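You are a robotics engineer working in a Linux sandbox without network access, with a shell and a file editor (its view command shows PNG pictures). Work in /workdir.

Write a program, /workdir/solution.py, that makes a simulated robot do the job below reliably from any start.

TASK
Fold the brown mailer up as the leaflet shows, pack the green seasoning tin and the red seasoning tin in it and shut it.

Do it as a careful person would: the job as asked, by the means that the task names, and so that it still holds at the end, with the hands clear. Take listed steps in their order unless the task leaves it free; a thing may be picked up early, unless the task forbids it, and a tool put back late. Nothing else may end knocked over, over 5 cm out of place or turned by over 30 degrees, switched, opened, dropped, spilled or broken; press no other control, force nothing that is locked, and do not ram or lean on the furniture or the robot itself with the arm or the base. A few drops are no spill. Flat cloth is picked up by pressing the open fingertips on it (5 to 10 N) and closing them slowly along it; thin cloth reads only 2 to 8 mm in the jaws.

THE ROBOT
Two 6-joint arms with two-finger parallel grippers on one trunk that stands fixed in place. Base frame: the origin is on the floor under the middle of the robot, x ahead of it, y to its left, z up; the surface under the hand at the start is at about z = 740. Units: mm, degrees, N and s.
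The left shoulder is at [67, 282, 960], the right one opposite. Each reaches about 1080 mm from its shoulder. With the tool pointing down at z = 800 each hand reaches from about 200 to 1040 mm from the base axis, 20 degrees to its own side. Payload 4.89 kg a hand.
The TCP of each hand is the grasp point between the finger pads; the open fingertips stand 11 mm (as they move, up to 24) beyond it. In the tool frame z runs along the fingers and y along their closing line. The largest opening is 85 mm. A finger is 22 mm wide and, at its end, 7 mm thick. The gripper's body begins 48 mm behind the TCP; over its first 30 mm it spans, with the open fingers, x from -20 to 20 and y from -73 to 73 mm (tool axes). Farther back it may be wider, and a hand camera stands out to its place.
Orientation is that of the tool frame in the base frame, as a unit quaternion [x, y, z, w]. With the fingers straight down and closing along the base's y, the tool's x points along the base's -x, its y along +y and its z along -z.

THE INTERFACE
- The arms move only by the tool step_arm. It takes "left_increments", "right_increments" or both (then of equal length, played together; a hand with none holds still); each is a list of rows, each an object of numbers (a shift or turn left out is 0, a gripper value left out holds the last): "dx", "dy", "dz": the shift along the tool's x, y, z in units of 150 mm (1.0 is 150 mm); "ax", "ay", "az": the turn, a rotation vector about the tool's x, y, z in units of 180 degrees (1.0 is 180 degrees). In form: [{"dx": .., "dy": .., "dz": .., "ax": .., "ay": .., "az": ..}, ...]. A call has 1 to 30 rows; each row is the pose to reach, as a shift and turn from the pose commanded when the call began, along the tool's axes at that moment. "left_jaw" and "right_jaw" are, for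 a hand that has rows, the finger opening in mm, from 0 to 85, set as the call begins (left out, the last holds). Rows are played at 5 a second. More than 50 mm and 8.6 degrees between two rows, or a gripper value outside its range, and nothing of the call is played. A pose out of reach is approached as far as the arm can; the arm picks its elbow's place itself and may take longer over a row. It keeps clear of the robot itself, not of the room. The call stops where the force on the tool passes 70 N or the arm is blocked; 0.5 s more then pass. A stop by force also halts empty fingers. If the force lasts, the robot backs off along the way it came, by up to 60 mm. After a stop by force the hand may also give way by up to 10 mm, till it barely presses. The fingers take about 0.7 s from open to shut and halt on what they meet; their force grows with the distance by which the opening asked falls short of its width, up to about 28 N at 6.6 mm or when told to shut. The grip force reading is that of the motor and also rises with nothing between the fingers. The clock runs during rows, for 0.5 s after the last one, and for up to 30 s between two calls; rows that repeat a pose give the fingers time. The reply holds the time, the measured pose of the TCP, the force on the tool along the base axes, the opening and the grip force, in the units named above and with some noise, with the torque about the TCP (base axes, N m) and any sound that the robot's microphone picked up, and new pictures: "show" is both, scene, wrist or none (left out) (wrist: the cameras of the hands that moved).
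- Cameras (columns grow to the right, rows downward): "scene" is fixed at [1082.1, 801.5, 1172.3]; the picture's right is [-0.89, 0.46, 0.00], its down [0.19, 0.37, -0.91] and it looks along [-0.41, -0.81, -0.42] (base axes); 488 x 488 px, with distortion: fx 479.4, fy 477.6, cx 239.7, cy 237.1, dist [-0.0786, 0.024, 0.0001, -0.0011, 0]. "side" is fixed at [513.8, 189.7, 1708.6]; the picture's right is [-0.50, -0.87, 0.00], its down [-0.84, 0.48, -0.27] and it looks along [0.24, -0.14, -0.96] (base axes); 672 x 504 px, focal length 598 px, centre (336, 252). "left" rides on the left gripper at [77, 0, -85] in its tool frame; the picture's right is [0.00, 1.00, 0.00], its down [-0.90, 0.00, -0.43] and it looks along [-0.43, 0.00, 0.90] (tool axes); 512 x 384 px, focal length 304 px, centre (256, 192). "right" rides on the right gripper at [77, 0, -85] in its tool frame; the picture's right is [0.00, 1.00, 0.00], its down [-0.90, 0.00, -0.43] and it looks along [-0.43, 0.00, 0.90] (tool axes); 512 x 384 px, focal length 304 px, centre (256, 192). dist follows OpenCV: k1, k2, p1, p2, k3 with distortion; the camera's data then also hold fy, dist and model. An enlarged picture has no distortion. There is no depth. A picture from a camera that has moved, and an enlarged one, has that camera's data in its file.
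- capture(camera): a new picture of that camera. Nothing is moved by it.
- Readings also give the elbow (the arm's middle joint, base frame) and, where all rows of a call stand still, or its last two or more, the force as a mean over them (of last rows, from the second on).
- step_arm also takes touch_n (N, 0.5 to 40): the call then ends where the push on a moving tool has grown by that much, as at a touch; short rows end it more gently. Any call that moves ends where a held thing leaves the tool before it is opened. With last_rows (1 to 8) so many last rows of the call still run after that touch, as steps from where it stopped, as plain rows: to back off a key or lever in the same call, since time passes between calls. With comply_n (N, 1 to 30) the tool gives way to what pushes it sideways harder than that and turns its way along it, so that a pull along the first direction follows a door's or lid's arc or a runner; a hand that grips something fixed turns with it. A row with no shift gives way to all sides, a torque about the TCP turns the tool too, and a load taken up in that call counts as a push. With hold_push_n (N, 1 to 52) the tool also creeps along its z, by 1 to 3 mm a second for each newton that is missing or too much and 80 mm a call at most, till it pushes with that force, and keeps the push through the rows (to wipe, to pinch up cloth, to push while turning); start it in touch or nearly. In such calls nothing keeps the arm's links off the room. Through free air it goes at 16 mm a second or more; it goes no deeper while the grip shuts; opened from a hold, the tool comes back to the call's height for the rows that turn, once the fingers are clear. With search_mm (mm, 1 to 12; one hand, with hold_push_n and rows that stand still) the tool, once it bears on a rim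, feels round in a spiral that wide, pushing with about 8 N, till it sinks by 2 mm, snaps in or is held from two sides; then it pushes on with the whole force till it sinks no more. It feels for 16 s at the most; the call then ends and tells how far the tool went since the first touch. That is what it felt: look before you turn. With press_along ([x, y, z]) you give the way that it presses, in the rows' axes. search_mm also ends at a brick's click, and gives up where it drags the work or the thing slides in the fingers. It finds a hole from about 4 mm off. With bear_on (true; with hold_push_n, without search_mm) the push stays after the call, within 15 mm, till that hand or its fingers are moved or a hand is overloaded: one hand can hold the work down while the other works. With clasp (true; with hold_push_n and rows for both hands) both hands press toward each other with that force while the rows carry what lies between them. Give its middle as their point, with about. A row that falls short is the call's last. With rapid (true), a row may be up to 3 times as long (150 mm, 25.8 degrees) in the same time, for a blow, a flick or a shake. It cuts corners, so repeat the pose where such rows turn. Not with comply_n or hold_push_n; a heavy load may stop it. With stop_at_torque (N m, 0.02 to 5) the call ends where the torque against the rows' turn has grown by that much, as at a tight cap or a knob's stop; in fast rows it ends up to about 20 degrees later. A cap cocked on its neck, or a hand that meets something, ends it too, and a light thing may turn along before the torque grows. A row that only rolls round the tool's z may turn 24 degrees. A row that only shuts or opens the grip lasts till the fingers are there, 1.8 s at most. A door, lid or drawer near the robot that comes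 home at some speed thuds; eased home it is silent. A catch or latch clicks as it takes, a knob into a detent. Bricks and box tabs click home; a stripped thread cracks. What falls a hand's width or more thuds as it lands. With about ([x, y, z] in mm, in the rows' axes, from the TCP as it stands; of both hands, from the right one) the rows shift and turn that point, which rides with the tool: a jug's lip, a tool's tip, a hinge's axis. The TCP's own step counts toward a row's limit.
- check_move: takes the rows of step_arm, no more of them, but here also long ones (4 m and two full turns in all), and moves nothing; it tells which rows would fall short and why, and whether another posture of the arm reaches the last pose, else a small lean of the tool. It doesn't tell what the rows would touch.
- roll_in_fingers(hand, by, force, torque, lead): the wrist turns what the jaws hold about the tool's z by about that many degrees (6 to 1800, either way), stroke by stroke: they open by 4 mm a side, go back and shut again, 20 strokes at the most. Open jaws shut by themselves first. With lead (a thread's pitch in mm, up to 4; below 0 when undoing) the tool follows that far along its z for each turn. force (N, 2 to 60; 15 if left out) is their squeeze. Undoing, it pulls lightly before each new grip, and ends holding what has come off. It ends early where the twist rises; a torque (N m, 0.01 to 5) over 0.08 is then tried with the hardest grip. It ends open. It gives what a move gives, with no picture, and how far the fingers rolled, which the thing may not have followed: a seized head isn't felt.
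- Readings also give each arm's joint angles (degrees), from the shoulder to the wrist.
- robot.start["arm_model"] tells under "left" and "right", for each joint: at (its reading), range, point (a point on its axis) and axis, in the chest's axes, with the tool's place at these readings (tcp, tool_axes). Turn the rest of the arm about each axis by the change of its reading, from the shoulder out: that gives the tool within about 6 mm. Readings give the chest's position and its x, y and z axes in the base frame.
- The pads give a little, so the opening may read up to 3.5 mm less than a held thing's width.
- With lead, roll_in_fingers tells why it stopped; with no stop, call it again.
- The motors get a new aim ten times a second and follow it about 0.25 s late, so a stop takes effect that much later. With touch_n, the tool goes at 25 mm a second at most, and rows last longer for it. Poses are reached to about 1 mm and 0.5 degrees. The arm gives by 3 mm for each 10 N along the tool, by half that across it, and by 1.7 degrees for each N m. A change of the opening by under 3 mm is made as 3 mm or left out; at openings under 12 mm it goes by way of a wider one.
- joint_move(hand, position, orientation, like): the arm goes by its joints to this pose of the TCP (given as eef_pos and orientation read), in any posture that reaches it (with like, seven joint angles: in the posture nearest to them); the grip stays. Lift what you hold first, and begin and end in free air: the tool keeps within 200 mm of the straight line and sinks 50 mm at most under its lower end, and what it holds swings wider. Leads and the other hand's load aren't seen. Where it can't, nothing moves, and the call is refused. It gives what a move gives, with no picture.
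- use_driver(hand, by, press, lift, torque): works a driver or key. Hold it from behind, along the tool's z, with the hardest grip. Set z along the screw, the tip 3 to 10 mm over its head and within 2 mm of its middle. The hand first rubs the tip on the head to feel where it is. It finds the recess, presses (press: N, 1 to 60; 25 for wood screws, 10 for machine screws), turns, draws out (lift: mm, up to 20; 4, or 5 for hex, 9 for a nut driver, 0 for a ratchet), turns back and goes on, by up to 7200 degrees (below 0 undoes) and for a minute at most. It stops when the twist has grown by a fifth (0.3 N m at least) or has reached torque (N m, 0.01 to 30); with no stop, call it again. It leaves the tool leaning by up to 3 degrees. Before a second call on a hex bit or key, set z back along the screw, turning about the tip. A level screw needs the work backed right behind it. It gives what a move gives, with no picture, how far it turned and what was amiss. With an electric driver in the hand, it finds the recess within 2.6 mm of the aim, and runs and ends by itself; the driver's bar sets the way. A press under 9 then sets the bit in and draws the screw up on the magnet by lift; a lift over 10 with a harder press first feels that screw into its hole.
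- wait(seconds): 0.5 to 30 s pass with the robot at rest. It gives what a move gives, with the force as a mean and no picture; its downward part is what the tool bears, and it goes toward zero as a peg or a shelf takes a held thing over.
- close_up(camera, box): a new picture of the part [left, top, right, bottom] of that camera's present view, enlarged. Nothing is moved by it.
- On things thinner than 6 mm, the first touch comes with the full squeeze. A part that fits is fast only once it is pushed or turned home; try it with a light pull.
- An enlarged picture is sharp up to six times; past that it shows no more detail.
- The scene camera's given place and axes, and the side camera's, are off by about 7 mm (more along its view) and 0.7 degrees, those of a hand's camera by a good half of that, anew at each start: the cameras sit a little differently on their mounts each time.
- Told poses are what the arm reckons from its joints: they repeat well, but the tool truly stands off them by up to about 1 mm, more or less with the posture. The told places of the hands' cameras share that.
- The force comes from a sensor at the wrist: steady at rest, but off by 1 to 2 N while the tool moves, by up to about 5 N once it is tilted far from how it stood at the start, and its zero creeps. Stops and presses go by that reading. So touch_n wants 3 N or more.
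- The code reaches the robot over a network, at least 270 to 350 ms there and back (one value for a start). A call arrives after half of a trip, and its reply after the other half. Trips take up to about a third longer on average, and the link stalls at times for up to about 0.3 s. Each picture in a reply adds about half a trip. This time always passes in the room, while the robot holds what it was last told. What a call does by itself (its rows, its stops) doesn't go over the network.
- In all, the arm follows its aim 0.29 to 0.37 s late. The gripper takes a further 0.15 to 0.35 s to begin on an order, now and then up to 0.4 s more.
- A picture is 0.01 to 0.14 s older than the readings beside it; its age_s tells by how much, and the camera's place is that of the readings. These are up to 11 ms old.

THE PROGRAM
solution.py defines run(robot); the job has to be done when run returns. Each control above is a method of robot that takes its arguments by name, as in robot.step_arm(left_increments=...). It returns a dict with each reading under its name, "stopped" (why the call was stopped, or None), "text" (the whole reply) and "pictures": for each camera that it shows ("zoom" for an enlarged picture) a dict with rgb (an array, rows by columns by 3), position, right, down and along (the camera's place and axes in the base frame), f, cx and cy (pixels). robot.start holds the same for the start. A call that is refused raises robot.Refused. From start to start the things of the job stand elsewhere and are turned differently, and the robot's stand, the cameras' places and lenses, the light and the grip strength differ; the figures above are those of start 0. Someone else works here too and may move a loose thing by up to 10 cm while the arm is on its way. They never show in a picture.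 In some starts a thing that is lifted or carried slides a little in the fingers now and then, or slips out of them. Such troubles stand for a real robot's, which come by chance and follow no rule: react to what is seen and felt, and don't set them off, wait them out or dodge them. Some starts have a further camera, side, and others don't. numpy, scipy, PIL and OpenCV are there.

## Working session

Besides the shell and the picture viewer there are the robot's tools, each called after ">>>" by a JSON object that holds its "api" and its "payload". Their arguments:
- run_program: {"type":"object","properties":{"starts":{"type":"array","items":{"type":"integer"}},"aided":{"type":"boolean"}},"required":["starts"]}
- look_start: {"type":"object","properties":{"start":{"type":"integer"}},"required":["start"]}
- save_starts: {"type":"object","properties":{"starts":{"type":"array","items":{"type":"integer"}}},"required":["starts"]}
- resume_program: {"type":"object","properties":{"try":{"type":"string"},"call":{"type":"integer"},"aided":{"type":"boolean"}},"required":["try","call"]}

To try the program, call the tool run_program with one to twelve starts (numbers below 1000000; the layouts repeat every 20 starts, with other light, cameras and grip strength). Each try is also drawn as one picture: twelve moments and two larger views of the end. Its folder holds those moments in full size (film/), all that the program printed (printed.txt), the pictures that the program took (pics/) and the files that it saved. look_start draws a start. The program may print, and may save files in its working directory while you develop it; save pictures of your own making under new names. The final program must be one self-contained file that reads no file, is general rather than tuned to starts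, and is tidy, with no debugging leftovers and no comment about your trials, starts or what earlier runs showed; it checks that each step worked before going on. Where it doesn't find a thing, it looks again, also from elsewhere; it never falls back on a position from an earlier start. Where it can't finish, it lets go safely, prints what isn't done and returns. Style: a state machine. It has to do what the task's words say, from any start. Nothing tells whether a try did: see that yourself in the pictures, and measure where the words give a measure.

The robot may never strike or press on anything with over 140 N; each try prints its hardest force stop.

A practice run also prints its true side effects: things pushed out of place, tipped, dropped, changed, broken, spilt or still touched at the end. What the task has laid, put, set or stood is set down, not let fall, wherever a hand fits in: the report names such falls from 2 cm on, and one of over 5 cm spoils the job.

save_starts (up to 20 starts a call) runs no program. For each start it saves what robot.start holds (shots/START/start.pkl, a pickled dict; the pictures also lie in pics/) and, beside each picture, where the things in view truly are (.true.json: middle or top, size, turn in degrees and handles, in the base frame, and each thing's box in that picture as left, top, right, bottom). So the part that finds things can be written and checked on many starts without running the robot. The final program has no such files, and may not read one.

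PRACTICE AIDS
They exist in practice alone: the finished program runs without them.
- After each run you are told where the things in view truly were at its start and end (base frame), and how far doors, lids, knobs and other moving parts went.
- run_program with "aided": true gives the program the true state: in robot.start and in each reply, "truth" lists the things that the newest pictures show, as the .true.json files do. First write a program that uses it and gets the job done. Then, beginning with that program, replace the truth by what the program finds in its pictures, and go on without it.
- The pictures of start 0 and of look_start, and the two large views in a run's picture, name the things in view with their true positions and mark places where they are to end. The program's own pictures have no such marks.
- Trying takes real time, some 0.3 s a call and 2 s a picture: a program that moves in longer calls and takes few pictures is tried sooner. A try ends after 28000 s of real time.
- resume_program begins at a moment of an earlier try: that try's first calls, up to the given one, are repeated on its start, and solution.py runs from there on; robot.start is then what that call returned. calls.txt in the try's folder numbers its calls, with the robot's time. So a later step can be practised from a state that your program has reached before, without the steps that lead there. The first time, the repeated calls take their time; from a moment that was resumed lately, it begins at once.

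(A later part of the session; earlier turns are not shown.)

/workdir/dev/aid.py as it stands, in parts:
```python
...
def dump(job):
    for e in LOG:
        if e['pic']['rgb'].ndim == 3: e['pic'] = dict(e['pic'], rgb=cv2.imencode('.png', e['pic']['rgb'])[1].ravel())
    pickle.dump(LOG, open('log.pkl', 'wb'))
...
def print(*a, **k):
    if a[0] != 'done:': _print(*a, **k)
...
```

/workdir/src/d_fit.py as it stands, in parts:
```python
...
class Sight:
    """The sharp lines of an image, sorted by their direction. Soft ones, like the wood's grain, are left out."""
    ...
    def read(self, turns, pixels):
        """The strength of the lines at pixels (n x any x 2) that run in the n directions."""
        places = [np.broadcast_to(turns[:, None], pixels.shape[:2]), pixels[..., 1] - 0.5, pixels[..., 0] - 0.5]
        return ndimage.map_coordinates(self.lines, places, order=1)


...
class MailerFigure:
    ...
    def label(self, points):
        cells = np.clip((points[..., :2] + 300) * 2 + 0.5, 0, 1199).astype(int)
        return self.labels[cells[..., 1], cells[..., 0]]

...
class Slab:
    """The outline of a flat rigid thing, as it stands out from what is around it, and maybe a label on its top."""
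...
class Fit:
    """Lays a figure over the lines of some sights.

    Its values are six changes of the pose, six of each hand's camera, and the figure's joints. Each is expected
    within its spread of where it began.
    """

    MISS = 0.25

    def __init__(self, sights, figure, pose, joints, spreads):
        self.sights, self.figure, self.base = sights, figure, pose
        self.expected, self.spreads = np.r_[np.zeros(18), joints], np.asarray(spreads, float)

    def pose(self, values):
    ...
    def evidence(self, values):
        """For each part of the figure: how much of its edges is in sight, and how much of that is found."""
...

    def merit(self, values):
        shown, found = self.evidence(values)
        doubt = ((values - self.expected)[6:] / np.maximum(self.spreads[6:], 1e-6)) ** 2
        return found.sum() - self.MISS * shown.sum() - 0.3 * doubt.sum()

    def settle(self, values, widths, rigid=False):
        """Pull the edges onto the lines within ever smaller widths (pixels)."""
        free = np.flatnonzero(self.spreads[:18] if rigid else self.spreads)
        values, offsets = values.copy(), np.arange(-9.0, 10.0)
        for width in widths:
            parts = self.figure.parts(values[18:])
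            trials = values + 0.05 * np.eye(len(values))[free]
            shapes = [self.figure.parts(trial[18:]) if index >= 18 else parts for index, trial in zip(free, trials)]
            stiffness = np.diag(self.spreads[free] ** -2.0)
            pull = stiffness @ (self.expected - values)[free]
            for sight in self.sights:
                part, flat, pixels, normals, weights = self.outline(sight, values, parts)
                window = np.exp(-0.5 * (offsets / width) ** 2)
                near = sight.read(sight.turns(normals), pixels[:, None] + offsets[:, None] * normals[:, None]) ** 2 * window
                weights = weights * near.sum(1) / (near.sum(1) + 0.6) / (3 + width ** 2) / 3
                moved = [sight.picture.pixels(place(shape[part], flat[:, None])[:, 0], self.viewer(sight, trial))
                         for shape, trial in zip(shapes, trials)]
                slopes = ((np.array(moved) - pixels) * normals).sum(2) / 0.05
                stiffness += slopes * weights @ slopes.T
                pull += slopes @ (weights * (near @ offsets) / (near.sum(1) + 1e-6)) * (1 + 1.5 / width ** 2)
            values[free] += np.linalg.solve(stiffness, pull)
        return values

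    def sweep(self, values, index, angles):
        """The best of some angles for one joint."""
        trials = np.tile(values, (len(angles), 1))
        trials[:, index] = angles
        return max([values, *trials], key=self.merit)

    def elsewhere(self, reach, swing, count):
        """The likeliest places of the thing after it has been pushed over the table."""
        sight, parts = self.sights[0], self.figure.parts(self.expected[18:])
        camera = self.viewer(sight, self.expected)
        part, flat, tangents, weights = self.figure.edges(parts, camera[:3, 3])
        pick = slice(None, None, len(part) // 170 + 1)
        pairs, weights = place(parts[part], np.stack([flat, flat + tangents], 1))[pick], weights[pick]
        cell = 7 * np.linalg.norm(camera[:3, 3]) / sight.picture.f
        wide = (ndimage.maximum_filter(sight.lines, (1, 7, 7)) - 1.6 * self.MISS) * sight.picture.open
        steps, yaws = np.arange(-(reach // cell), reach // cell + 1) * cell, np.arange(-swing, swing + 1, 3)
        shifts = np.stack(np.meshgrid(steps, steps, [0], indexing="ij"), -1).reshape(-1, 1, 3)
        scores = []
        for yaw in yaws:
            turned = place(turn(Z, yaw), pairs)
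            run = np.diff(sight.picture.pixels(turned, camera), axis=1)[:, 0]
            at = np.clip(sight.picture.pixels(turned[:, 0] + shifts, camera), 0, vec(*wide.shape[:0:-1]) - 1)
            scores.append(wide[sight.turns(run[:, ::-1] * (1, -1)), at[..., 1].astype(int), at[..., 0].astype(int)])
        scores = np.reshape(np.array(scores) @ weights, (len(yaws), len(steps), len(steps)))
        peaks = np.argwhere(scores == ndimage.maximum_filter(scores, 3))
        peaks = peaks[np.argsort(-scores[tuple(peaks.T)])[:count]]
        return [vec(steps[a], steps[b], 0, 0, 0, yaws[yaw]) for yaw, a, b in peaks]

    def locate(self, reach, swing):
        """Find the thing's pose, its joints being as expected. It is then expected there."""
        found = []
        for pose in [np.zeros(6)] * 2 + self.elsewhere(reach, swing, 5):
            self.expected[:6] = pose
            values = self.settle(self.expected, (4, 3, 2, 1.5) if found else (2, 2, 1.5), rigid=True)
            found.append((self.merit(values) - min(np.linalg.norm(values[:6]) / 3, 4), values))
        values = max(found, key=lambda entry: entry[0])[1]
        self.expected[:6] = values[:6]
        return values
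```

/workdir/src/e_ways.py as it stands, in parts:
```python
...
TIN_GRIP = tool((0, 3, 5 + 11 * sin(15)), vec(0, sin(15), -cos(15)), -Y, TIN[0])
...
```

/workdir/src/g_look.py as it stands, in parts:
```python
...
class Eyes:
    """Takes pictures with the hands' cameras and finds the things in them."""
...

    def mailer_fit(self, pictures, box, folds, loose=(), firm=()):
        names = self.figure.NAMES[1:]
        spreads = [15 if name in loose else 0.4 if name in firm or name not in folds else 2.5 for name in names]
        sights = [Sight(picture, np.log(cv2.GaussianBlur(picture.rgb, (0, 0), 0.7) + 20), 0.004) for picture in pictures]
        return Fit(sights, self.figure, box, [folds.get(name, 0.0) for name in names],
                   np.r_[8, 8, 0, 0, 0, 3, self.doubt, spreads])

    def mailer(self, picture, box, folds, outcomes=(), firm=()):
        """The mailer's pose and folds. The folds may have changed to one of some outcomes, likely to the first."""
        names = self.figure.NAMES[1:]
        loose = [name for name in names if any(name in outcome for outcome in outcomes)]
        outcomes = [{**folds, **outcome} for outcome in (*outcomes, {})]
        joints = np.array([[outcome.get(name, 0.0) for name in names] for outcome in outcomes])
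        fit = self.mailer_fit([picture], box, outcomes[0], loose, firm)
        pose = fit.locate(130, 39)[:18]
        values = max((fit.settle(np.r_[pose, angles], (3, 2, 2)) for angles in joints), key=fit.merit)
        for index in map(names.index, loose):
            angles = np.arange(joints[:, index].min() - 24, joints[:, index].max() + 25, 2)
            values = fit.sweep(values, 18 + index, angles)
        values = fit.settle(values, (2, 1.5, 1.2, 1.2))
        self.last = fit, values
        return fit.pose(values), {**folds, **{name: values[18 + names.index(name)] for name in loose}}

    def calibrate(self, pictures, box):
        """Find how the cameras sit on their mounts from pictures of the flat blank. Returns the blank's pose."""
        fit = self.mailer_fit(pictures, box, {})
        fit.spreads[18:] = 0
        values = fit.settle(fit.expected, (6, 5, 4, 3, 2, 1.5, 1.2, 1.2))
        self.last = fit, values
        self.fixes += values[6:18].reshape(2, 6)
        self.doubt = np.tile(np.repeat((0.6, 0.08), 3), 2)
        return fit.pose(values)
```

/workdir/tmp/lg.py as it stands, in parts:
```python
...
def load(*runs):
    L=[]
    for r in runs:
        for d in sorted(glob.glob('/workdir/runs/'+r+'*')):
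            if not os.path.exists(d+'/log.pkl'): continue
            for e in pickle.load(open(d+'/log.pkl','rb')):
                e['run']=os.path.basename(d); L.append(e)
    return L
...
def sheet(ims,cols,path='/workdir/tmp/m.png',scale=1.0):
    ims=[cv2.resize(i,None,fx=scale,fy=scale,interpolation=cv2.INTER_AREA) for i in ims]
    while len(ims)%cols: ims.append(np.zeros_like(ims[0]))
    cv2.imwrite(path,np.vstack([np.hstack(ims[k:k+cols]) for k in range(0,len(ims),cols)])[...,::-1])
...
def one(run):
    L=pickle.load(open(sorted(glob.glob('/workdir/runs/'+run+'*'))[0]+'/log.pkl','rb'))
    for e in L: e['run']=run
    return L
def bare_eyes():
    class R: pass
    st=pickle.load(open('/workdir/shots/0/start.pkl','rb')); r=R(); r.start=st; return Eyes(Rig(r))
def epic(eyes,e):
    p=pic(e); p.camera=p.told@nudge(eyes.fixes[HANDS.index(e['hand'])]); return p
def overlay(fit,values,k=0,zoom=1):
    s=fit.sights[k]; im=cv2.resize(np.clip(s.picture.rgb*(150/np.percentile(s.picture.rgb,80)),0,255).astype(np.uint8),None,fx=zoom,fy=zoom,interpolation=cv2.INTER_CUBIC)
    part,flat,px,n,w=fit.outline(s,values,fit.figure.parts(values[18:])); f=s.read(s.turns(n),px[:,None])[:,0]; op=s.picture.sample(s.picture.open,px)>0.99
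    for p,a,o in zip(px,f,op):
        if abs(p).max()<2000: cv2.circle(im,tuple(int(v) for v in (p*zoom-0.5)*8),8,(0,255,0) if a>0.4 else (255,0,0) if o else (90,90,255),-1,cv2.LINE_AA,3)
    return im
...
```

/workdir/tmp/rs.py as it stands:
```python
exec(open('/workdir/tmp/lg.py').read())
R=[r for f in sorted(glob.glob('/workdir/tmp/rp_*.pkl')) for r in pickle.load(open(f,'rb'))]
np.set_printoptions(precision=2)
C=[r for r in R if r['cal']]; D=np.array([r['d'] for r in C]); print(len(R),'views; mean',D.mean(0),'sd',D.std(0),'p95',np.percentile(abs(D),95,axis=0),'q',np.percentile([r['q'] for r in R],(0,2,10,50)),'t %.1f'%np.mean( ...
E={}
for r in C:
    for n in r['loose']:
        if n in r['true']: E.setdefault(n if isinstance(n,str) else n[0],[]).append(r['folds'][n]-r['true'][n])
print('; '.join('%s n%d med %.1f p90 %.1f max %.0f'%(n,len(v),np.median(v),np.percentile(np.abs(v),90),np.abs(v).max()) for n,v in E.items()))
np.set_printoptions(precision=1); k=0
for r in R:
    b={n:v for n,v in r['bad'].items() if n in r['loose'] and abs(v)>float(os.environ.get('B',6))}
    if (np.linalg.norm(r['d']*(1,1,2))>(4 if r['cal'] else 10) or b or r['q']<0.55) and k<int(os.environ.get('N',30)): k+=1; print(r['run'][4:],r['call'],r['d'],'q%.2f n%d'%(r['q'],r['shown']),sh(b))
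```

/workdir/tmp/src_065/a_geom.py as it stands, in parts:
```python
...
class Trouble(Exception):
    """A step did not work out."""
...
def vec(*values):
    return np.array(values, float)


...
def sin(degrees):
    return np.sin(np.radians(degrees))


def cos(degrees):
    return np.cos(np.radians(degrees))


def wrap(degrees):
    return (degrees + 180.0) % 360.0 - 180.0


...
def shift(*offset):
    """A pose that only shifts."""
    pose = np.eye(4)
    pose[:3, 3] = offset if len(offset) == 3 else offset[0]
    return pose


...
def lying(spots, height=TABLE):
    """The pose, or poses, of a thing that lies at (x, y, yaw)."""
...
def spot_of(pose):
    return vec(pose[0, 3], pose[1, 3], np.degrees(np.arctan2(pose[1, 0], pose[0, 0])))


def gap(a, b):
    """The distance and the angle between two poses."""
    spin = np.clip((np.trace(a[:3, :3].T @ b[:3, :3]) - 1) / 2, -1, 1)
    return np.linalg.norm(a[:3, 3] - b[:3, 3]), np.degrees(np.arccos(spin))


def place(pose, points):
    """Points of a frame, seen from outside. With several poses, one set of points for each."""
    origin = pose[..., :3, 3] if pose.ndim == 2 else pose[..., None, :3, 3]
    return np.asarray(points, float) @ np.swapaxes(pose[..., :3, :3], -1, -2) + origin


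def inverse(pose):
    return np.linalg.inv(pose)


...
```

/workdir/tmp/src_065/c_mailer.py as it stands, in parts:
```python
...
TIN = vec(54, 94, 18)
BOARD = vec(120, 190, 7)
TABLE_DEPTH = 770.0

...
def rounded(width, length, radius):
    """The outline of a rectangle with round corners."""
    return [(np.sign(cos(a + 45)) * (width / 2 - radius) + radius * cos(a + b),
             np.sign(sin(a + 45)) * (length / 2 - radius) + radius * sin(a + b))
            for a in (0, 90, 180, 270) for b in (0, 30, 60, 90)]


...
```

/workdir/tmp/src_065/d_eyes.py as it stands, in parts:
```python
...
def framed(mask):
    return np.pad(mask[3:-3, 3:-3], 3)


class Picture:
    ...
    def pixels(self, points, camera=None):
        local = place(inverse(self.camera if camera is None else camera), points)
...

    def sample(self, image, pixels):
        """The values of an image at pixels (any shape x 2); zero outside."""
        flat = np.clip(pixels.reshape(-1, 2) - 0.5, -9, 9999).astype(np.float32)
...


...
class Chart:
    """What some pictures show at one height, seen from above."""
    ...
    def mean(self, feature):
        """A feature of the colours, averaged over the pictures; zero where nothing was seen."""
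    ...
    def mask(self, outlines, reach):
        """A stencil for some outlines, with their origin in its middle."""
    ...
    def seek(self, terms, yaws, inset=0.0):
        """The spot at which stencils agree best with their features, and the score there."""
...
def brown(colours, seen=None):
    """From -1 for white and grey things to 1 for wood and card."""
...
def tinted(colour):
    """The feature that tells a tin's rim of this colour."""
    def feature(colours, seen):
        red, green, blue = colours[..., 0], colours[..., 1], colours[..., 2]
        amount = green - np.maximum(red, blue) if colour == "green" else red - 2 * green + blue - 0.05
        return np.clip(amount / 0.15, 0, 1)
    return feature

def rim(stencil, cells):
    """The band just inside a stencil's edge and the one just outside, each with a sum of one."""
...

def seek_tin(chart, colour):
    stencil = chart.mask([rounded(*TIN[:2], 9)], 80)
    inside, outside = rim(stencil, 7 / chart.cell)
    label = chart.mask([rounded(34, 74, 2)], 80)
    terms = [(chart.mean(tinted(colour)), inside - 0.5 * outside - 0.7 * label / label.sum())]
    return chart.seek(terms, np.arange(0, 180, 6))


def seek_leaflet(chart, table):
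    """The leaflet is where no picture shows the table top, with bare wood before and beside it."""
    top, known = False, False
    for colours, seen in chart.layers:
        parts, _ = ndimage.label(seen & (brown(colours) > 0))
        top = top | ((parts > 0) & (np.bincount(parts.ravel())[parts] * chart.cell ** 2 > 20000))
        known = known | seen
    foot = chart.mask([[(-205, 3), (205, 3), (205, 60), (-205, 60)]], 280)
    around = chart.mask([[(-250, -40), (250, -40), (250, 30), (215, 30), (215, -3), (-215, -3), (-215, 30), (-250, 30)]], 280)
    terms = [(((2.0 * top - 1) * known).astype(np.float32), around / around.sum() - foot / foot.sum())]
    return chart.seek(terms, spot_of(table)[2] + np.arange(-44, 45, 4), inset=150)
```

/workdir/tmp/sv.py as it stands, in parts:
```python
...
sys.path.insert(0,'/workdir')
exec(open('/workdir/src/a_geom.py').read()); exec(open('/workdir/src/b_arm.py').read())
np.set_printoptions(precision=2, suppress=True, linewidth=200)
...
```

```bash
cd /workdir && cat tmp/t2.py && cat tmp/rp.py 2>/dev/null | head -60; cat tmp/rpall.sh; cat > tmp/t3.py <<'E'
from lg import *
for run in ['065_start9']:
    L=one(run)
    for e in L:
        if e['what'] in('board','tin','held'):
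            print(e['call'],e['what'],e['hand'],e.get('colour'),e.get('spot'), {k:v for k,v in (e.get('true') or {}).items() if k in('centre','yaw','size','foot_top_z')})
    print([ (t['name'],t.get('centre'),t.get('size'),t.get('yaw')) for t in L[-1]['truth']])
E
cd tmp && OMP_NUM_THREADS=1 python3 t3.py
```

```text
exec(open('/workdir/tmp/lg.py').read())
import time
out={}
for run in sys.argv[1:]:
    L=one(run); C=[e for e in L if e.get('calib')]; eyes=bare_eyes(); t=time.time()
    P=[epic(eyes,e) for e in C]; box=eyes.calibrate(P,C[-1]['true_box']@lying((2,-3,0.7),0)); fit,v=eyes.last; s,f=fit.evidence(v)
    np.set_printoptions(precision=2)
    print(run,len(C),'err',spot_of(box)-spot_of(C[-1]['true_box']),'q %.2f'%(f.sum()/s.sum()),eyes.fixes.ravel(),'%.1fs'%(time.time()-t))
    out[run]=eyes.fixes
    if os.environ.get('SHOW'): sheet([overlay(fit,v,k) for k in range(8)],3,scale=0.8)
pickle.dump(out,open('/workdir/tmp/fixes.pkl','wb'))
exec(open('/workdir/tmp/lg.py').read())
import time
FIX=pickle.load(open('/workdir/tmp/fixes.pkl','rb')); rng=np.random.default_rng(0)
for run in sys.argv[1:]:
    L=[e for e in one(run) if e['what']=='mailer']; eyes=bare_eyes(); R=[]; folds={}; firm=set(); told={}; err=np.eye(4)
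    last=max(k for k,e in enumerate(L) if e.get('calib'))
    for k,e in enumerate(L):
        if k==last+1: eyes.fixes=FIX[run].copy(); eyes.doubt=np.tile(np.repeat((0.6,0.08),3),2)
        if e.get('calib') and k%3: continue
        change={n:v for n,v in e['folds'].items() if n in e['loose'] or abs(v-told.get(n,0))>1e-6}
        change={n:(v if abs(v-told.get(n,0))>1e-6 else folds.get(n,0)) for n,v in change.items()}
        for n in e['loose']: change.setdefault(n,folds.get(n,0))
        for n in list(change):
            if n[0] in ('back ear','front ear') and change[n]==90: (None if firm else change.setdefault(n[0].split()[0],78))
        change={n:v for n,v in change.items() if n not in firm}; outs=[change] if change else []
        for s in SIDES:
            if ('outer',s) in change and change.get('lid')!=90:
                outs+=[dict(zip([(n,s) for n in ('outer','top','inner')],v)) for v in ((90,93,86),(89,76,95),(52,35,70))]
            elif ('inner',s) in change and change.get('lid')!=90: outs+=[{('top',s):16,('inner',s):4}]
        if change.get('lid')==90: change={'lid':90,'tuck':90}; outs=[{'lid':90,'tuck':90},{'lid':54,'tuck':60}]
        t=time.time(); box,folds=eyes.mailer(epic(eyes,e),e['box']@err,folds,outs,firm)[:2]; fit,v=eyes.last; s,f=fit.evidence(v)
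        err=inverse(e['true_box'])@box; told={**e['folds'],**e['true_folds']}; d=spot_of(err)
        bad={n:folds.get(n,0)-w for n,w in e['true_folds'].items() if abs(folds.get(n,0)-w)>3}
        R.append(dict(run=run,call=e['call'],d=d,q=f.sum()/s.sum(),shown=s.sum(),bad=bad,loose=list(change),t=time.time()-t,folds=folds,true=e['true_folds'],values=v,base=fit.base,fixes=eyes.fixes.copy(),cal=k>last,firm=set(firm)))
        for s in SIDES:
            if ('outer',s) in change and e['true_folds'].get(('top',s),0)>85:
                lock={'front':89.5,'back':90,('front ear',s):90,('back ear',s):90,('outer',s):89.6,('top',s):93.5,('inner',s):86}; firm|=set(lock); folds={**folds,**lock}
        if np.linalg.norm(d*(1,1,2))>12: err=np.eye(4)
        for n in bad:
            if abs(bad[n])>15 and n in change: folds={**folds,n:e['true_folds'][n]}
    pickle.dump(R,open('/workdir/tmp/rp_%s.pkl'%run,'wb'))
cd /workdir; rm -f tmp/rp_*.pkl; export OMP_NUM_THREADS=1; python3 tmp/rp.py 065_start1 065_start3 065_start9 & python3 tmp/rp.py 065_start2 065_start6 065_start13 065_start15; wait; python3 tmp/rs.py
19 board left None [385. 340.   0.] {'centre': [388.0, 341.0, 743.0], 'size': [120.0, 190.0, 7.0], 'yaw': 178.0, 'foot_top_z': [740.0, 747.0]}
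21 board left None [388. 341.  -2.] {'centre': [388.0, 341.0, 743.0], 'size': [120.0, 190.0, 7.0], 'yaw': 178.0, 'foot_top_z': [740.0, 747.0]}
29 board left None [850. 175.  -2.] {'centre': [847.0, 175.0, 743.0], 'size': [120.0, 190.0, 7.0], 'yaw': 178.0, 'foot_top_z': [740.0, 747.0]}
415 tin left green None {'centre': [849.0, 225.0, 756.0], 'size': [94.0, 54.0, 18.0], 'yaw': 178.0, 'foot_top_z': [747.0, 765.0]}
418 tin left green None {'centre': [849.0, 225.0, 756.0], 'size': [94.0, 54.0, 18.0], 'yaw': 178.0, 'foot_top_z': [747.0, 765.0]}
428 held left green None {}
439 tin left red None {'centre': [846.0, 125.0, 756.0], 'size': [94.0, 54.0, 18.0], 'yaw': 178.0, 'foot_top_z': [747.0, 765.0]}
442 tin left red None {'centre': [846.0, 125.0, 756.0], 'size': [94.0, 54.0, 18.0], 'yaw': 178.0, 'foot_top_z': [747.0, 765.0]}
451 held left red None {}
499 board right None [847. 175.  -2.] {'centre': [847.0, 175.0, 743.0], 'size': [120.0, 190.0, 7.0], 'yaw': 178.0, 'foot_top_z': [740.0, 747.0]}
506 board left None [847. 175.  -2.] {'centre': [847.0, 175.0, 743.0], 'size': [120.0, 190.0, 7.0], 'yaw': 178.0, 'foot_top_z': [740.0, 747.0]}
515 board left None [405.9 371.3  -1.6] {'centre': [405.0, 370.0, 743.0], 'size': [120.0, 190.0, 7.0], 'yaw': 179.0, 'foot_top_z': [740.0, 747.0]}
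520 board right None [405. 370.  -1.] {'centre': [405.0, 370.0, 743.0], 'size': [120.0, 190.0, 7.0], 'yaw': 179.0, 'foot_top_z': [740.0, 747.0]}
529 board right None [388. 341.  -2.] {'centre': [392.0, 340.0, 743.0], 'size': [120.0, 190.0, 7.0], 'yaw': 178.0, 'foot_top_z': [740.0, 747.0]}
[('brown mailer', [575.0, 202.0, 741.0], [186.0, 108.0, 3.0], -75.0), ('seasoning tin', [590.0, 164.0, 752.0], [94.0, 54.0, 18.0], -165.0), ('brown mailer inside', None, [142.0, 81.0], -75.0), ('seasoning tin', [570.0, 237.0, 752.0], [94.0, 54.0, 18.0], -165.0), ('brown mailer left wall top', [551.0, 289.0, 804.0], None, None), ('prep board', [392.0, 340.0, 743.0], [120.0, 190.0, 7.0], 178.0), ('brown mailer left front ear', [522.0, 280.0, 772.0], None, None), ('brown mailer left outer wall', [551.0, 292.0, 773.0], None, None), ('brown mailer left lid wing', [555.0, 279.0, 780.0], None, None), ('brown mailer left inner wall', [552.0, 285.0, 773.0], None, None), ('brown mailer left back ear', [580.0, 296.0, 771.0], None, None), ('brown mailer lid', [576.0, 202.0, 803.0], None, None), ('brown mailer front wall', [523.0, 187.0, 773.0], None, None), ('brown mailer tuck flap', [526.0, 188.0, 773.0], None, None), ('brown mailer back wall', [627.0, 216.0, 773.0], None, None), ('brown mailer right wall top', [599.0, 115.0, 804.0], None, None)]
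```

```bash
cd /workdir && cat > tmp/t3.py <<'E'
exec(open('/workdir/tmp/lg.py').read())
FIX=pickle.load(open('/workdir/tmp/fixes.pkl','rb'))
ims=[];T=[]
for run in ['065_start9','065_start6','065_start13','065_start15','065_start3']:
    L=one(run); eyes=bare_eyes(); eyes.fixes=FIX[run]
    T+=[dict(e,fix=FIX[run]) for e in L if e['what'] in('board','tin','held')]
    for e in [e for e in L if e['what']=='tin'][1::2]:
        p=epic(eyes,e); t=e['true']; pose=lying((*t['centre'][:2],t['yaw']+90),765)
        g=np.mgrid[-60:60:0.33,-40:40:0.33][::-1].transpose(1,2,0); g=np.dstack([g,np.zeros(g.shape[:2])])
        im=p.sample(p.rgb,p.pixels(place(pose,g))); im=np.clip(im*230/np.percentile(im,98),0,255).astype(np.uint8)
        for x,y in rounded(54,94,9)+rounded(42,82,0.1): cv2.circle(im,(int((x+40)/0.33),int((y+60)/0.33)),1,(0,0,255),-1)
        ims.append(im)
for run in ['065_start0','065_start1','065_start2']:
    T+=[dict(e,fix=FIX.get(run,np.zeros((2,6)))) for e in one(run) if e['what'] in('board','tin','held')]
pickle.dump(T,open('/workdir/tmp/T.pkl','wb'))
sheet(ims,5)
E
OMP_NUM_THREADS=1 python3 tmp/t3.py
```

```text
(no output)
```

View /workdir/tmp/m.png

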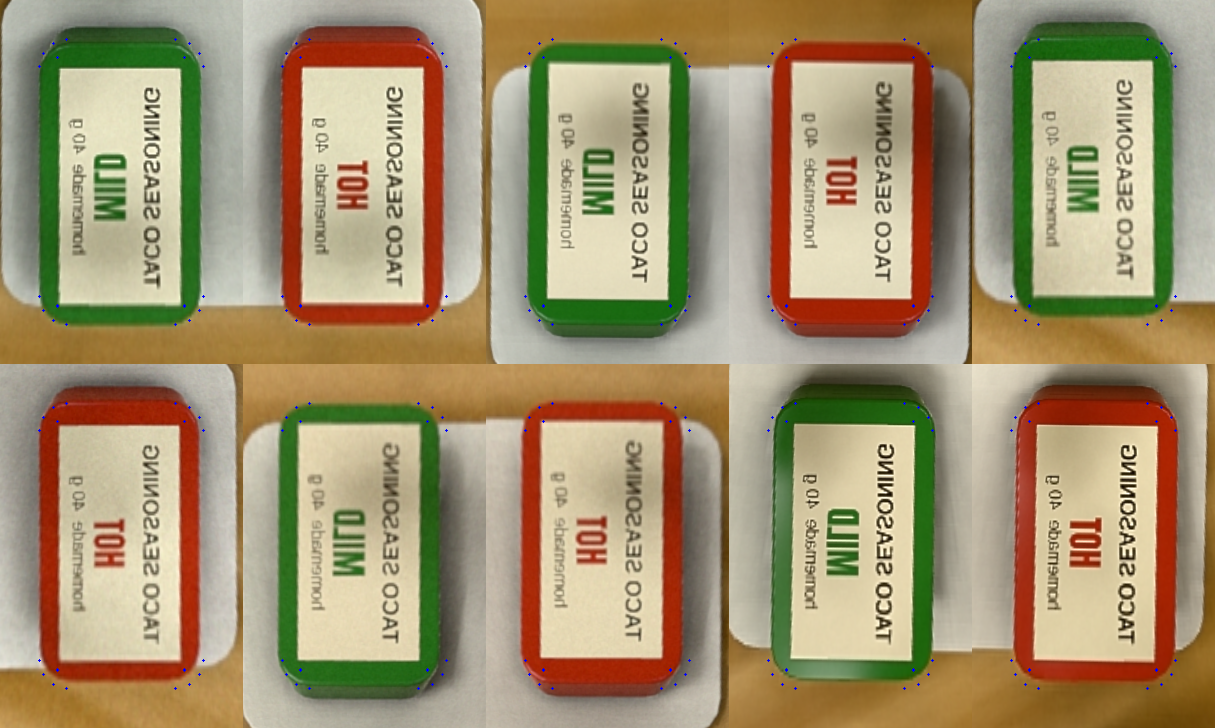

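```bash
cd /workdir && cp -r src tmp/src_071 && python3 - <<'E'
import re
p='src/d_fit.py'; s=open(p).read()
s=s.replace('''    Its values are six changes of the pose, six of each hand's camera, and the figure's joints. Each is expected
    within its spread of where it began.
''','''    Its values are six changes of the pose, six of each hand's camera, and the figure's joints. Each is expected
    within its spread of where it begins.
''')
s=s.replace('''    def merit(self, values):
''','''    def quality(self, values, least):
        """The share of the visible edges that is found, of at least so many points."""
        shown, found = self.evidence(values)
        return found.sum() / max(shown.sum(), least)

    def merit(self, values):
''')
s=s.replace('''        values, offsets = values.copy(), np.arange(-9.0, 10.0)
''','''        values, expected, offsets = values.copy(), np.r_[values[:6], self.expected[6:]], np.arange(-9.0, 10.0)
''').replace("pull = stiffness @ (self.expected - values)[free]","pull = stiffness @ (expected - values)[free]")
s=s.replace('''    def elsewhere(self, reach, swing, count):
        """The likeliest places of the thing after it has been pushed over the table."""
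        sight, parts = self.sights[0], self.figure.parts(self.expected[18:])
''','''    def elsewhere(self, joints, reach, swing, count):
        """The likeliest places of the thing after it has been pushed over the table."""
        sight, parts = self.sights[0], self.figure.parts(joints)
''')
s=s[:s.index("    def locate(self")]+'''    def locate(self, joints, doubt):
        """Find the thing's pose for these joints. The greater the doubt, the farther off it is sought."""
        still = np.r_[np.zeros(18), joints]
        found = [self.settle(still, widths, rigid=True) for widths in ((2, 2, 1.5), (4, 3, 2, 1.5))]
        for pose in self.elsewhere(joints, 130 + 40 * doubt, min(39 * (1 + doubt), 180), 5):
            found.append(self.settle(np.r_[pose, still[6:]], (4, 3, 2, 1.5), rigid=True))
        return max(found, key=lambda values: self.merit(values) - min(np.linalg.norm(values[:6]) / 3, 4))
'''
open(p,'w').write(s)

p='src/d_eyes.py'; s=open(p).read()
a=s.index("def seek_tin"); b=s.index("def seek_leaflet")
s=s[:a]+'''def seek_tin(chart, colour):
    inside, outside = rim(chart.mask([rounded(*TIN[:2], 12)], 80), 7 / chart.cell)
    return chart.seek([(chart.mean(tinted(colour)), inside - 0.7 * outside)], np.arange(0, 180, 6))


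'''+s[b:]
s=s.replace("    def feature(colours, seen):\n        red,","    def feature(colours, seen=None):\n        red,")
open(p,'w').write(s)

p='src/g_look.py'; s=open(p).read()
s=s[:s.index("\n    def mailer_fit")]+'''    def mailer_fit(self, pictures, box, folds, loose=(), firm=()):
        names = self.figure.NAMES[1:]
        spreads = [15 if name in loose else 0.4 if name in firm or name not in folds else 2.5 for name in names]
        images = [np.log(cv2.GaussianBlur(picture.rgb, (0, 0), 0.7) + 20) for picture in pictures]
        return Fit([Sight(picture, image, 0.004) for picture, image in zip(pictures, images)], self.figure, box,
                   [folds.get(name, 0.0) for name in names], np.r_[8, 8, 0, 0, 0, 3, self.doubt, spreads])

    def calibrate(self, pictures, box):
        """Find how the cameras sit on their mounts from pictures of the flat blank. Returns the blank's pose."""
        fit = self.mailer_fit(pictures, box, {})
        fit.spreads[18:] = 0
        values = fit.settle(fit.expected, (6, 5, 4, 3, 2, 1.5, 1.2, 1.2))
        if fit.quality(values, 800) < 0.5:
            raise Trouble("the pictures of the blank do not agree")
        self.fixes += values[6:18].reshape(2, 6)
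        self.doubt = np.tile(np.repeat((0.6, 0.08), 3), 2)
        return fit.pose(values)

    def mailer(self, picture, box, folds, outcomes, firm, doubt):
        """The mailer's pose, how plainly it is seen (1 is enough), and the folds that the outcomes leave open."""
        names = self.figure.NAMES[1:]
        loose = [name for name in names if any(name in outcome for outcome in outcomes)]
        joints = np.array([[{**folds, **outcome}.get(name, 0.0) for name in names] for outcome in outcomes or [{}]])
        fit = self.mailer_fit([picture], box, folds, loose, firm)
        values = max((fit.settle(fit.locate(angles, doubt), (3, 2, 2)) for angles in joints), key=fit.merit)
        for index in map(names.index, loose):
            angles = np.arange(joints[:, index].min() - 24, joints[:, index].max() + 25, 2)
            values = fit.sweep(values, 18 + index, angles)
        values = fit.settle(values, (2, 1.5, 1.2, 1.2))
        return fit.pose(values), fit.quality(values, 100) / 0.56, {name: values[18 + names.index(name)] for name in loose}

    def board(self, picture, pose, doubt):
        """The board's pose, and how plainly it is seen."""
        fit = Fit([Sight(picture, brown(picture.colours), 0.04)], Slab(BOARD, 15), pose, [],
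                  np.r_[8, 8, 0, 0, 0, 4, self.doubt])
        values = fit.settle(fit.locate([], doubt), (2, 1.5, 1.2))
        return fit.pose(values), fit.quality(values, 50) / 0.56

    def tin_fit(self, picture, colour, pose, spreads):
        sight = Sight(picture, tinted(colour)(picture.colours), 0.03)
        return Fit([sight], Slab(TIN, 12, LABEL), pose, [], np.r_[spreads, self.doubt])

    def tin(self, picture, colour, pose, doubt):
        """The pose of a tin that lies at about the height of a pose, and how plainly it is seen."""
        spot, score = seek_tin(Chart([picture], pose[2, 3] + TIN[2], pose[:3, 3], 200 + 60 * doubt, 2), colour)
        fit = self.tin_fit(picture, colour, lying(alike(spot, spot_of(pose)), pose[2, 3]), (5, 5, 0, 0, 0, 4))
        values = fit.settle(fit.expected, (5, 4, 3, 2, 1.5, 1.2))
        return fit.pose(values), min(score / 0.4, fit.quality(values, 60) / 0.4)

    def held_tin(self, picture, colour):
        """The TCP's pose in the frame of the tin that it holds, which may have slid between the fingers."""
        fit = self.tin_fit(picture, colour, picture.tcp @ inverse(TIN_GRIP), (1, 8, 6, 12, 1, 1.5))
        slips = itertools.product(range(-18, 19, 6), (-8, 0), range(-24, 25, 12))
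        values = max((fit.settle(np.r_[0, y, z, pitch, np.zeros(14)], (6, 4, 3, 2)) for y, z, pitch in slips),
                     key=fit.merit)
        values = fit.settle(values, (2, 1.5, 1.5))
        return inverse(fit.pose(values)) @ picture.tcp, fit.quality(values, 60) / 0.4
'''
open(p,'w').write(s)
p='src/c_mailer.py'; s=open(p).read()
s=s.replace("BOARD = vec(120, 190, 7)\n","LABEL = (40, 78)\nBOARD = vec(120, 190, 7)\n"); open(p,'w').write(s)
p='src/a_geom.py'; s=open(p).read()
s=s.replace('''def gap(a, b):''','''def alike(spot, model):
    """The spot of a thing whose two ends are alike, with its yaw nearest to that of another spot."""
    return vec(*spot[:2], model[2] + wrap(2 * (spot[2] - model[2])) / 2)


def gap(a, b):''')
open(p,'w').write(s)
E
cat >> tmp/lg.py <<'E'
_q=Fit.quality
def _quality(self,values,least):
    Eyes.last=self,values; return _q(self,values,least)
Fit.quality=_quality
E
cat > tmp/t4.py <<'E'
exec(open('/workdir/tmp/lg.py').read())
import time
T=pickle.load(open('/workdir/tmp/T.pkl','rb')); eyes=bare_eyes(); rng=np.random.default_rng(0); ims=[]
what=sys.argv[1]; far=float(sys.argv[2]); R=[]
for e in T:
    if e['what']!=what: continue
    if what=='board' and e['call']<60: eyes.fixes=np.zeros((2,6)); eyes.doubt=np.tile(np.repeat((4.0,0.45),3),2)
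    else: eyes.fixes=e['fix']; eyes.doubt=np.tile(np.repeat((0.6,0.08),3),2)
    p=epic(eyes,e); a=rng.uniform(0,360); off=vec(far*cos(a),far*sin(a),rng.uniform(-1,1)*far*0.3); t=time.time()
    if what=='board':
        tr=vec(*e['true']['centre'][:2],e['true']['yaw']); pose,q=eyes.board(p,lying(tr+off),0); d=alike(spot_of(pose),tr)-tr
    elif what=='tin':
        tr=vec(*e['true']['centre'][:2],e['true']['yaw']+90); pose,q=eyes.tin(p,e['colour'],lying(tr+off,747),0); d=alike(spot_of(pose),tr)-tr
    else:
        grip,q=eyes.held_tin(p,e['colour']); D=TIN_GRIP@inverse(grip); d=np.r_[D[:3,3],Rotation.from_matrix(D[:3,:3]).as_rotvec(degrees=True)]
    fit,v=eyes.last; s,f=fit.evidence(v); R.append((np.linalg.norm(d[:2]),abs(d[2]),q,s.sum(),time.time()-t))
    if what=='held' or R[-1][0]>3 or R[-1][1]>1.5 or q<1.1: print(e['run'],e['call'],d,'q %.2f shown %d'%(q,s.sum())); ims.append(label(overlay(fit,v),'%s %d'%(e['run'][9:],e['call'])))
np.set_printoptions(precision=2); print(len(R),np.percentile(R,(0,50,90,100),axis=0))
if ims: sheet(ims[:9],3,scale=0.8)
E
export OMP_NUM_THREADS=1; python3 tmp/t4.py board 60; python3 tmp/t4.py tin 60;  python3 tmp/t4.py held 0
```

```text
065_start9 19 [ 3.3 -0.1  0.3] q 1.76 shown 144
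065_start9 21 [2.4 5.2 0.2] q 1.76 shown 75
065_start9 29 [-1.6  3.4  0.1] q 1.76 shown 104
065_start13 20 [ 2.3 -2.3  0.2] q 1.76 shown 144
065_start13 24 [-2.  -3.7 -0.2] q 1.75 shown 80
065_start13 32 [ 5.7 -5.5 -0.5] q 1.76 shown 104
065_start15 24 [-0.9 -5.3  0.6] q 1.73 shown 72
065_start15 33 [ 3.3 -4.4  0.5] q 1.76 shown 98
065_start3 22 [-2.5  3.3 -0.3] q 1.76 shown 144
065_start3 32 [-3.2  2.9 -0.3] q 1.76 shown 108
065_start0 19 [-2.5 -3.6 -0.4] q 1.76 shown 144
065_start2 20 [-5.6  3.9 -0.7] q 1.76 shown 144
065_start2 22 [-3.  -3.7 -0.4] q 1.74 shown 96
065_start2 31 [-5.7  2.3 -0.7] q 1.77 shown 117
42 [[  0.41   0.06   1.7   55.79   0.47]
 [  1.9    0.25   1.76 100.52   0.69]
 [  5.45   0.74   1.77 144.58   0.94]
 [  7.89   1.08   1.77 144.87   1.04]]
20 [[  0.36   0.01   1.13  32.5    0.28]
 [  1.41   0.36   2.09 119.1    0.29]
 [  2.53   0.76   2.19 131.02   0.29]
 [  2.86   0.86   2.2  131.15   0.29]]
065_start9 428 [-0.4  3.4 -0.3  0.2 -0.   0.1] q 2.13 shown 53
065_start9 451 [-0.3 13.  -3.8 -5.7  0.3  0.3] q 1.19 shown 46
065_start6 456 [-0.1  1.8 -2.5  0.2  0.   0.3] q 2.40 shown 61
065_start6 480 [  0.2   2.9  -1.3 -17.7  -0.    1.8] q 0.98 shown 40
065_start13 438 [-0.2  2.  -2.1  0.9 -0.1 -0.1] q 2.37 shown 62
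065_start13 458 [-0.5 19.4 -7.3 -9.1 -0.1  0.1] q 1.21 shown 49
065_start15 434 [ 0.9  3.3 -1.   0.2  0.1  0.4] q 2.34 shown 61
065_start15 455 [ 0.4 14.2 -4.4 -5.6 -0.1  0.7] q 1.06 shown 48
065_start3 544 [-1.3  1.5 -1.8  0.4  0.   0.5] q 2.29 shown 57
065_start3 567 [-0.5  5.7 -6.4 -7.8 -0.3 -0.9] q 0.86 shown 40
10 [[ 1.84  0.34  0.86 40.64  0.57]
 [ 3.43  2.33  1.67 51.62  0.58]
 [14.77  6.47  2.37 61.9   0.61]
 [19.4   7.26  2.4  62.08  0.61]]
```

View /workdir/tmp/m.png

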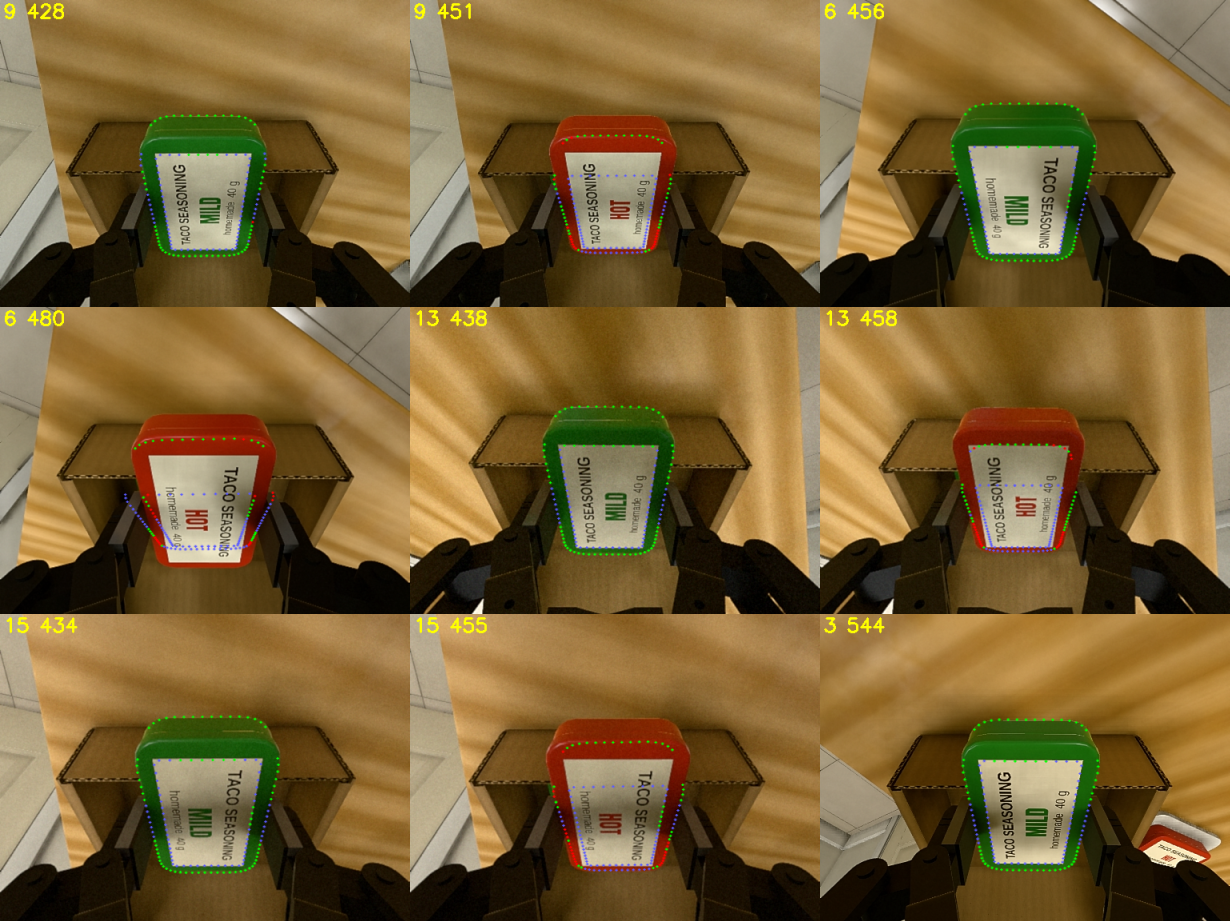

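```bash
cd /workdir && python3 - <<'E'
p='src/d_eyes.py'; s=open(p).read()
s=s.replace('''        amount = green - np.maximum(red, blue) if colour == "green" else red - 2 * green + blue - 0.05
        return np.clip(amount / 0.15, 0, 1)
''','''        amount = green - np.maximum(red, blue) if colour == "green" else red - np.maximum(green, blue) - 0.65
        return np.clip(amount / 0.25, 0, 1) * (colours.max(-1) > np.log(24))
''')
open(p,'w').write(s)
p='src/g_look.py'; s=open(p).read()
s=s.replace('''        sight = Sight(picture, tinted(colour)(picture.colours), 0.03)
''','''        picture.open = framed(np.ones_like(picture.open))
        sight = Sight(picture, tinted(colour)(picture.colours), 0.03)
''')
open(p,'w').write(s)
E
export OMP_NUM_THREADS=1; python3 tmp/t4.py tin 60; cp tmp/m.png tmp/m1.png;  python3 tmp/t4.py held 0
```

```text
20 [[  0.31   0.03   1.36 125.1    0.29]
 [  1.35   0.19   1.85 128.27   0.3 ]
 [  2.44   0.79   2.13 131.82   0.32]
 [  2.61   0.95   2.15 132.9    0.33]]
065_start9 428 [-0.4  3.2 -0.4 -0.  -0.  -0.1] q 2.31 shown 117
065_start9 451 [-0.5  2.5 -0.8 -0.   0.  -0.1] q 2.29 shown 117
065_start6 456 [-0.   1.7 -2.6  0.  -0.1  0.3] q 2.30 shown 117
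065_start6 480 [-0.4  2.4 -1.7  0.2 -0.1  0.3] q 2.32 shown 116
065_start13 438 [-0.2  1.9 -2.1  0.7 -0.1 -0. ] q 2.36 shown 118
065_start13 458 [-0.3  1.5 -2.7  0.2 -0.1 -0.1] q 2.23 shown 117
065_start15 434 [ 1.   3.3 -1.1  0.2  0.1  0.3] q 2.31 shown 117
065_start15 455 [ 1.   3.2 -1.3 -0.1  0.1 -0.2] q 2.14 shown 116
065_start3 544 [-1.4  1.5 -1.9  0.3 -0.   0.7] q 2.32 shown 117
065_start3 567 [-1.3  0.3 -1.5  0.1  0.   0.5] q 2.24 shown 116
10 [[  1.31   0.4    2.14 116.89   0.61]
 [  2.25   1.58   2.3  117.11   0.62]
 [  3.35   2.6    2.33 117.79   0.65]
 [  3.46   2.65   2.36 118.09   0.65]]
```

View /workdir/tmp/m.png

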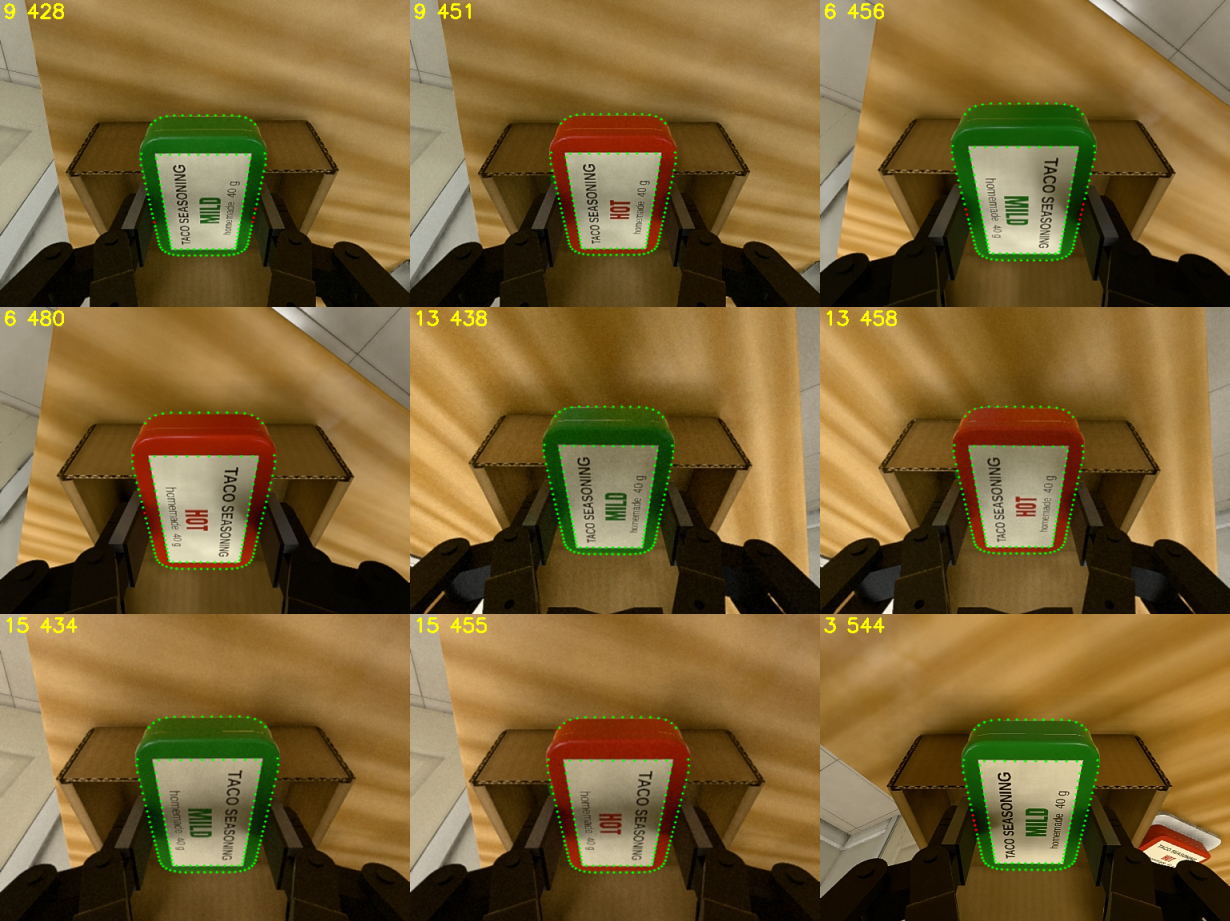

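```bash
cd /workdir && cat > tmp/t5.py <<'E'
exec(open('/workdir/tmp/lg.py').read())
FIX=pickle.load(open('/workdir/tmp/fixes.pkl','rb')); ims=[]
for run in ['065_start9','065_start6','065_start13','065_start15','065_start3']:
    L=one(run); eyes=bare_eyes(); eyes.fixes=FIX[run]; eyes.doubt=np.tile(np.repeat((0.6,0.08),3),2)
    for k,e in enumerate(L):
        if e['what']=='held':
            n=L[k+1]; p=epic(eyes,n); box=n['true_box']; pose,q=eyes.tin(p,e['colour'],box@shift(0,0,3),0); fit,v=eyes.last
            tr=[spot_of(inverse(box)@lying((*t['centre'][:2],t['yaw']+90))) for t in n['truth'] if t['name']=='seasoning tin']
            s=spot_of(inverse(box)@pose); tr=min(tr,key=lambda t:np.linalg.norm((t-s)[:2]))
            print(run,n['call'],s,alike(tr,s),'q %.2f'%q, 'fitq %.2f'%fit.quality(v,60)); ims.append(overlay(fit,v)[60:330,90:420])
sheet(ims,4,scale=0.9)
E
OMP_NUM_THREADS=1 python3 tmp/t5.py
```

```text
065_start9 436 [34.7  7.5  0.6] [35.8  5.9  0. ] q 2.06 fitq 0.96
065_start9 460 [-36.5   6.   -0.5] [-35.1   4.2  -0. ] q 2.14 fitq 0.90
065_start6 465 [36.1  5.7  0.7] [36.6  5.4 -0. ] q 2.04 fitq 0.96
065_start6 488 [-36.6   5.5   0.7] [-36.    5.1   1. ] q 1.95 fitq 0.85
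065_start13 446 [35.5  7.7  0.5] [34.9  5.6  0. ] q 1.89 fitq 0.85
065_start13 467 [-35.    7.6   2.1] [-35.8   5.5   1. ] q 1.04 fitq 0.52
065_start15 442 [36.5  6.   0. ] [35.5  5.  -0. ] q 2.16 fitq 0.94
065_start15 464 [-35.8   5.2  -0.8] [-37.    4.7  -1. ] q 2.06 fitq 0.89
065_start3 553 [35.1  7.9  0.6] [35.9  5.7 -0. ] q 2.05 fitq 0.90
065_start3 575 [-36.8   6.3  -0.6] [-34.7   4.2  -0. ] q 2.01 fitq 0.81
```

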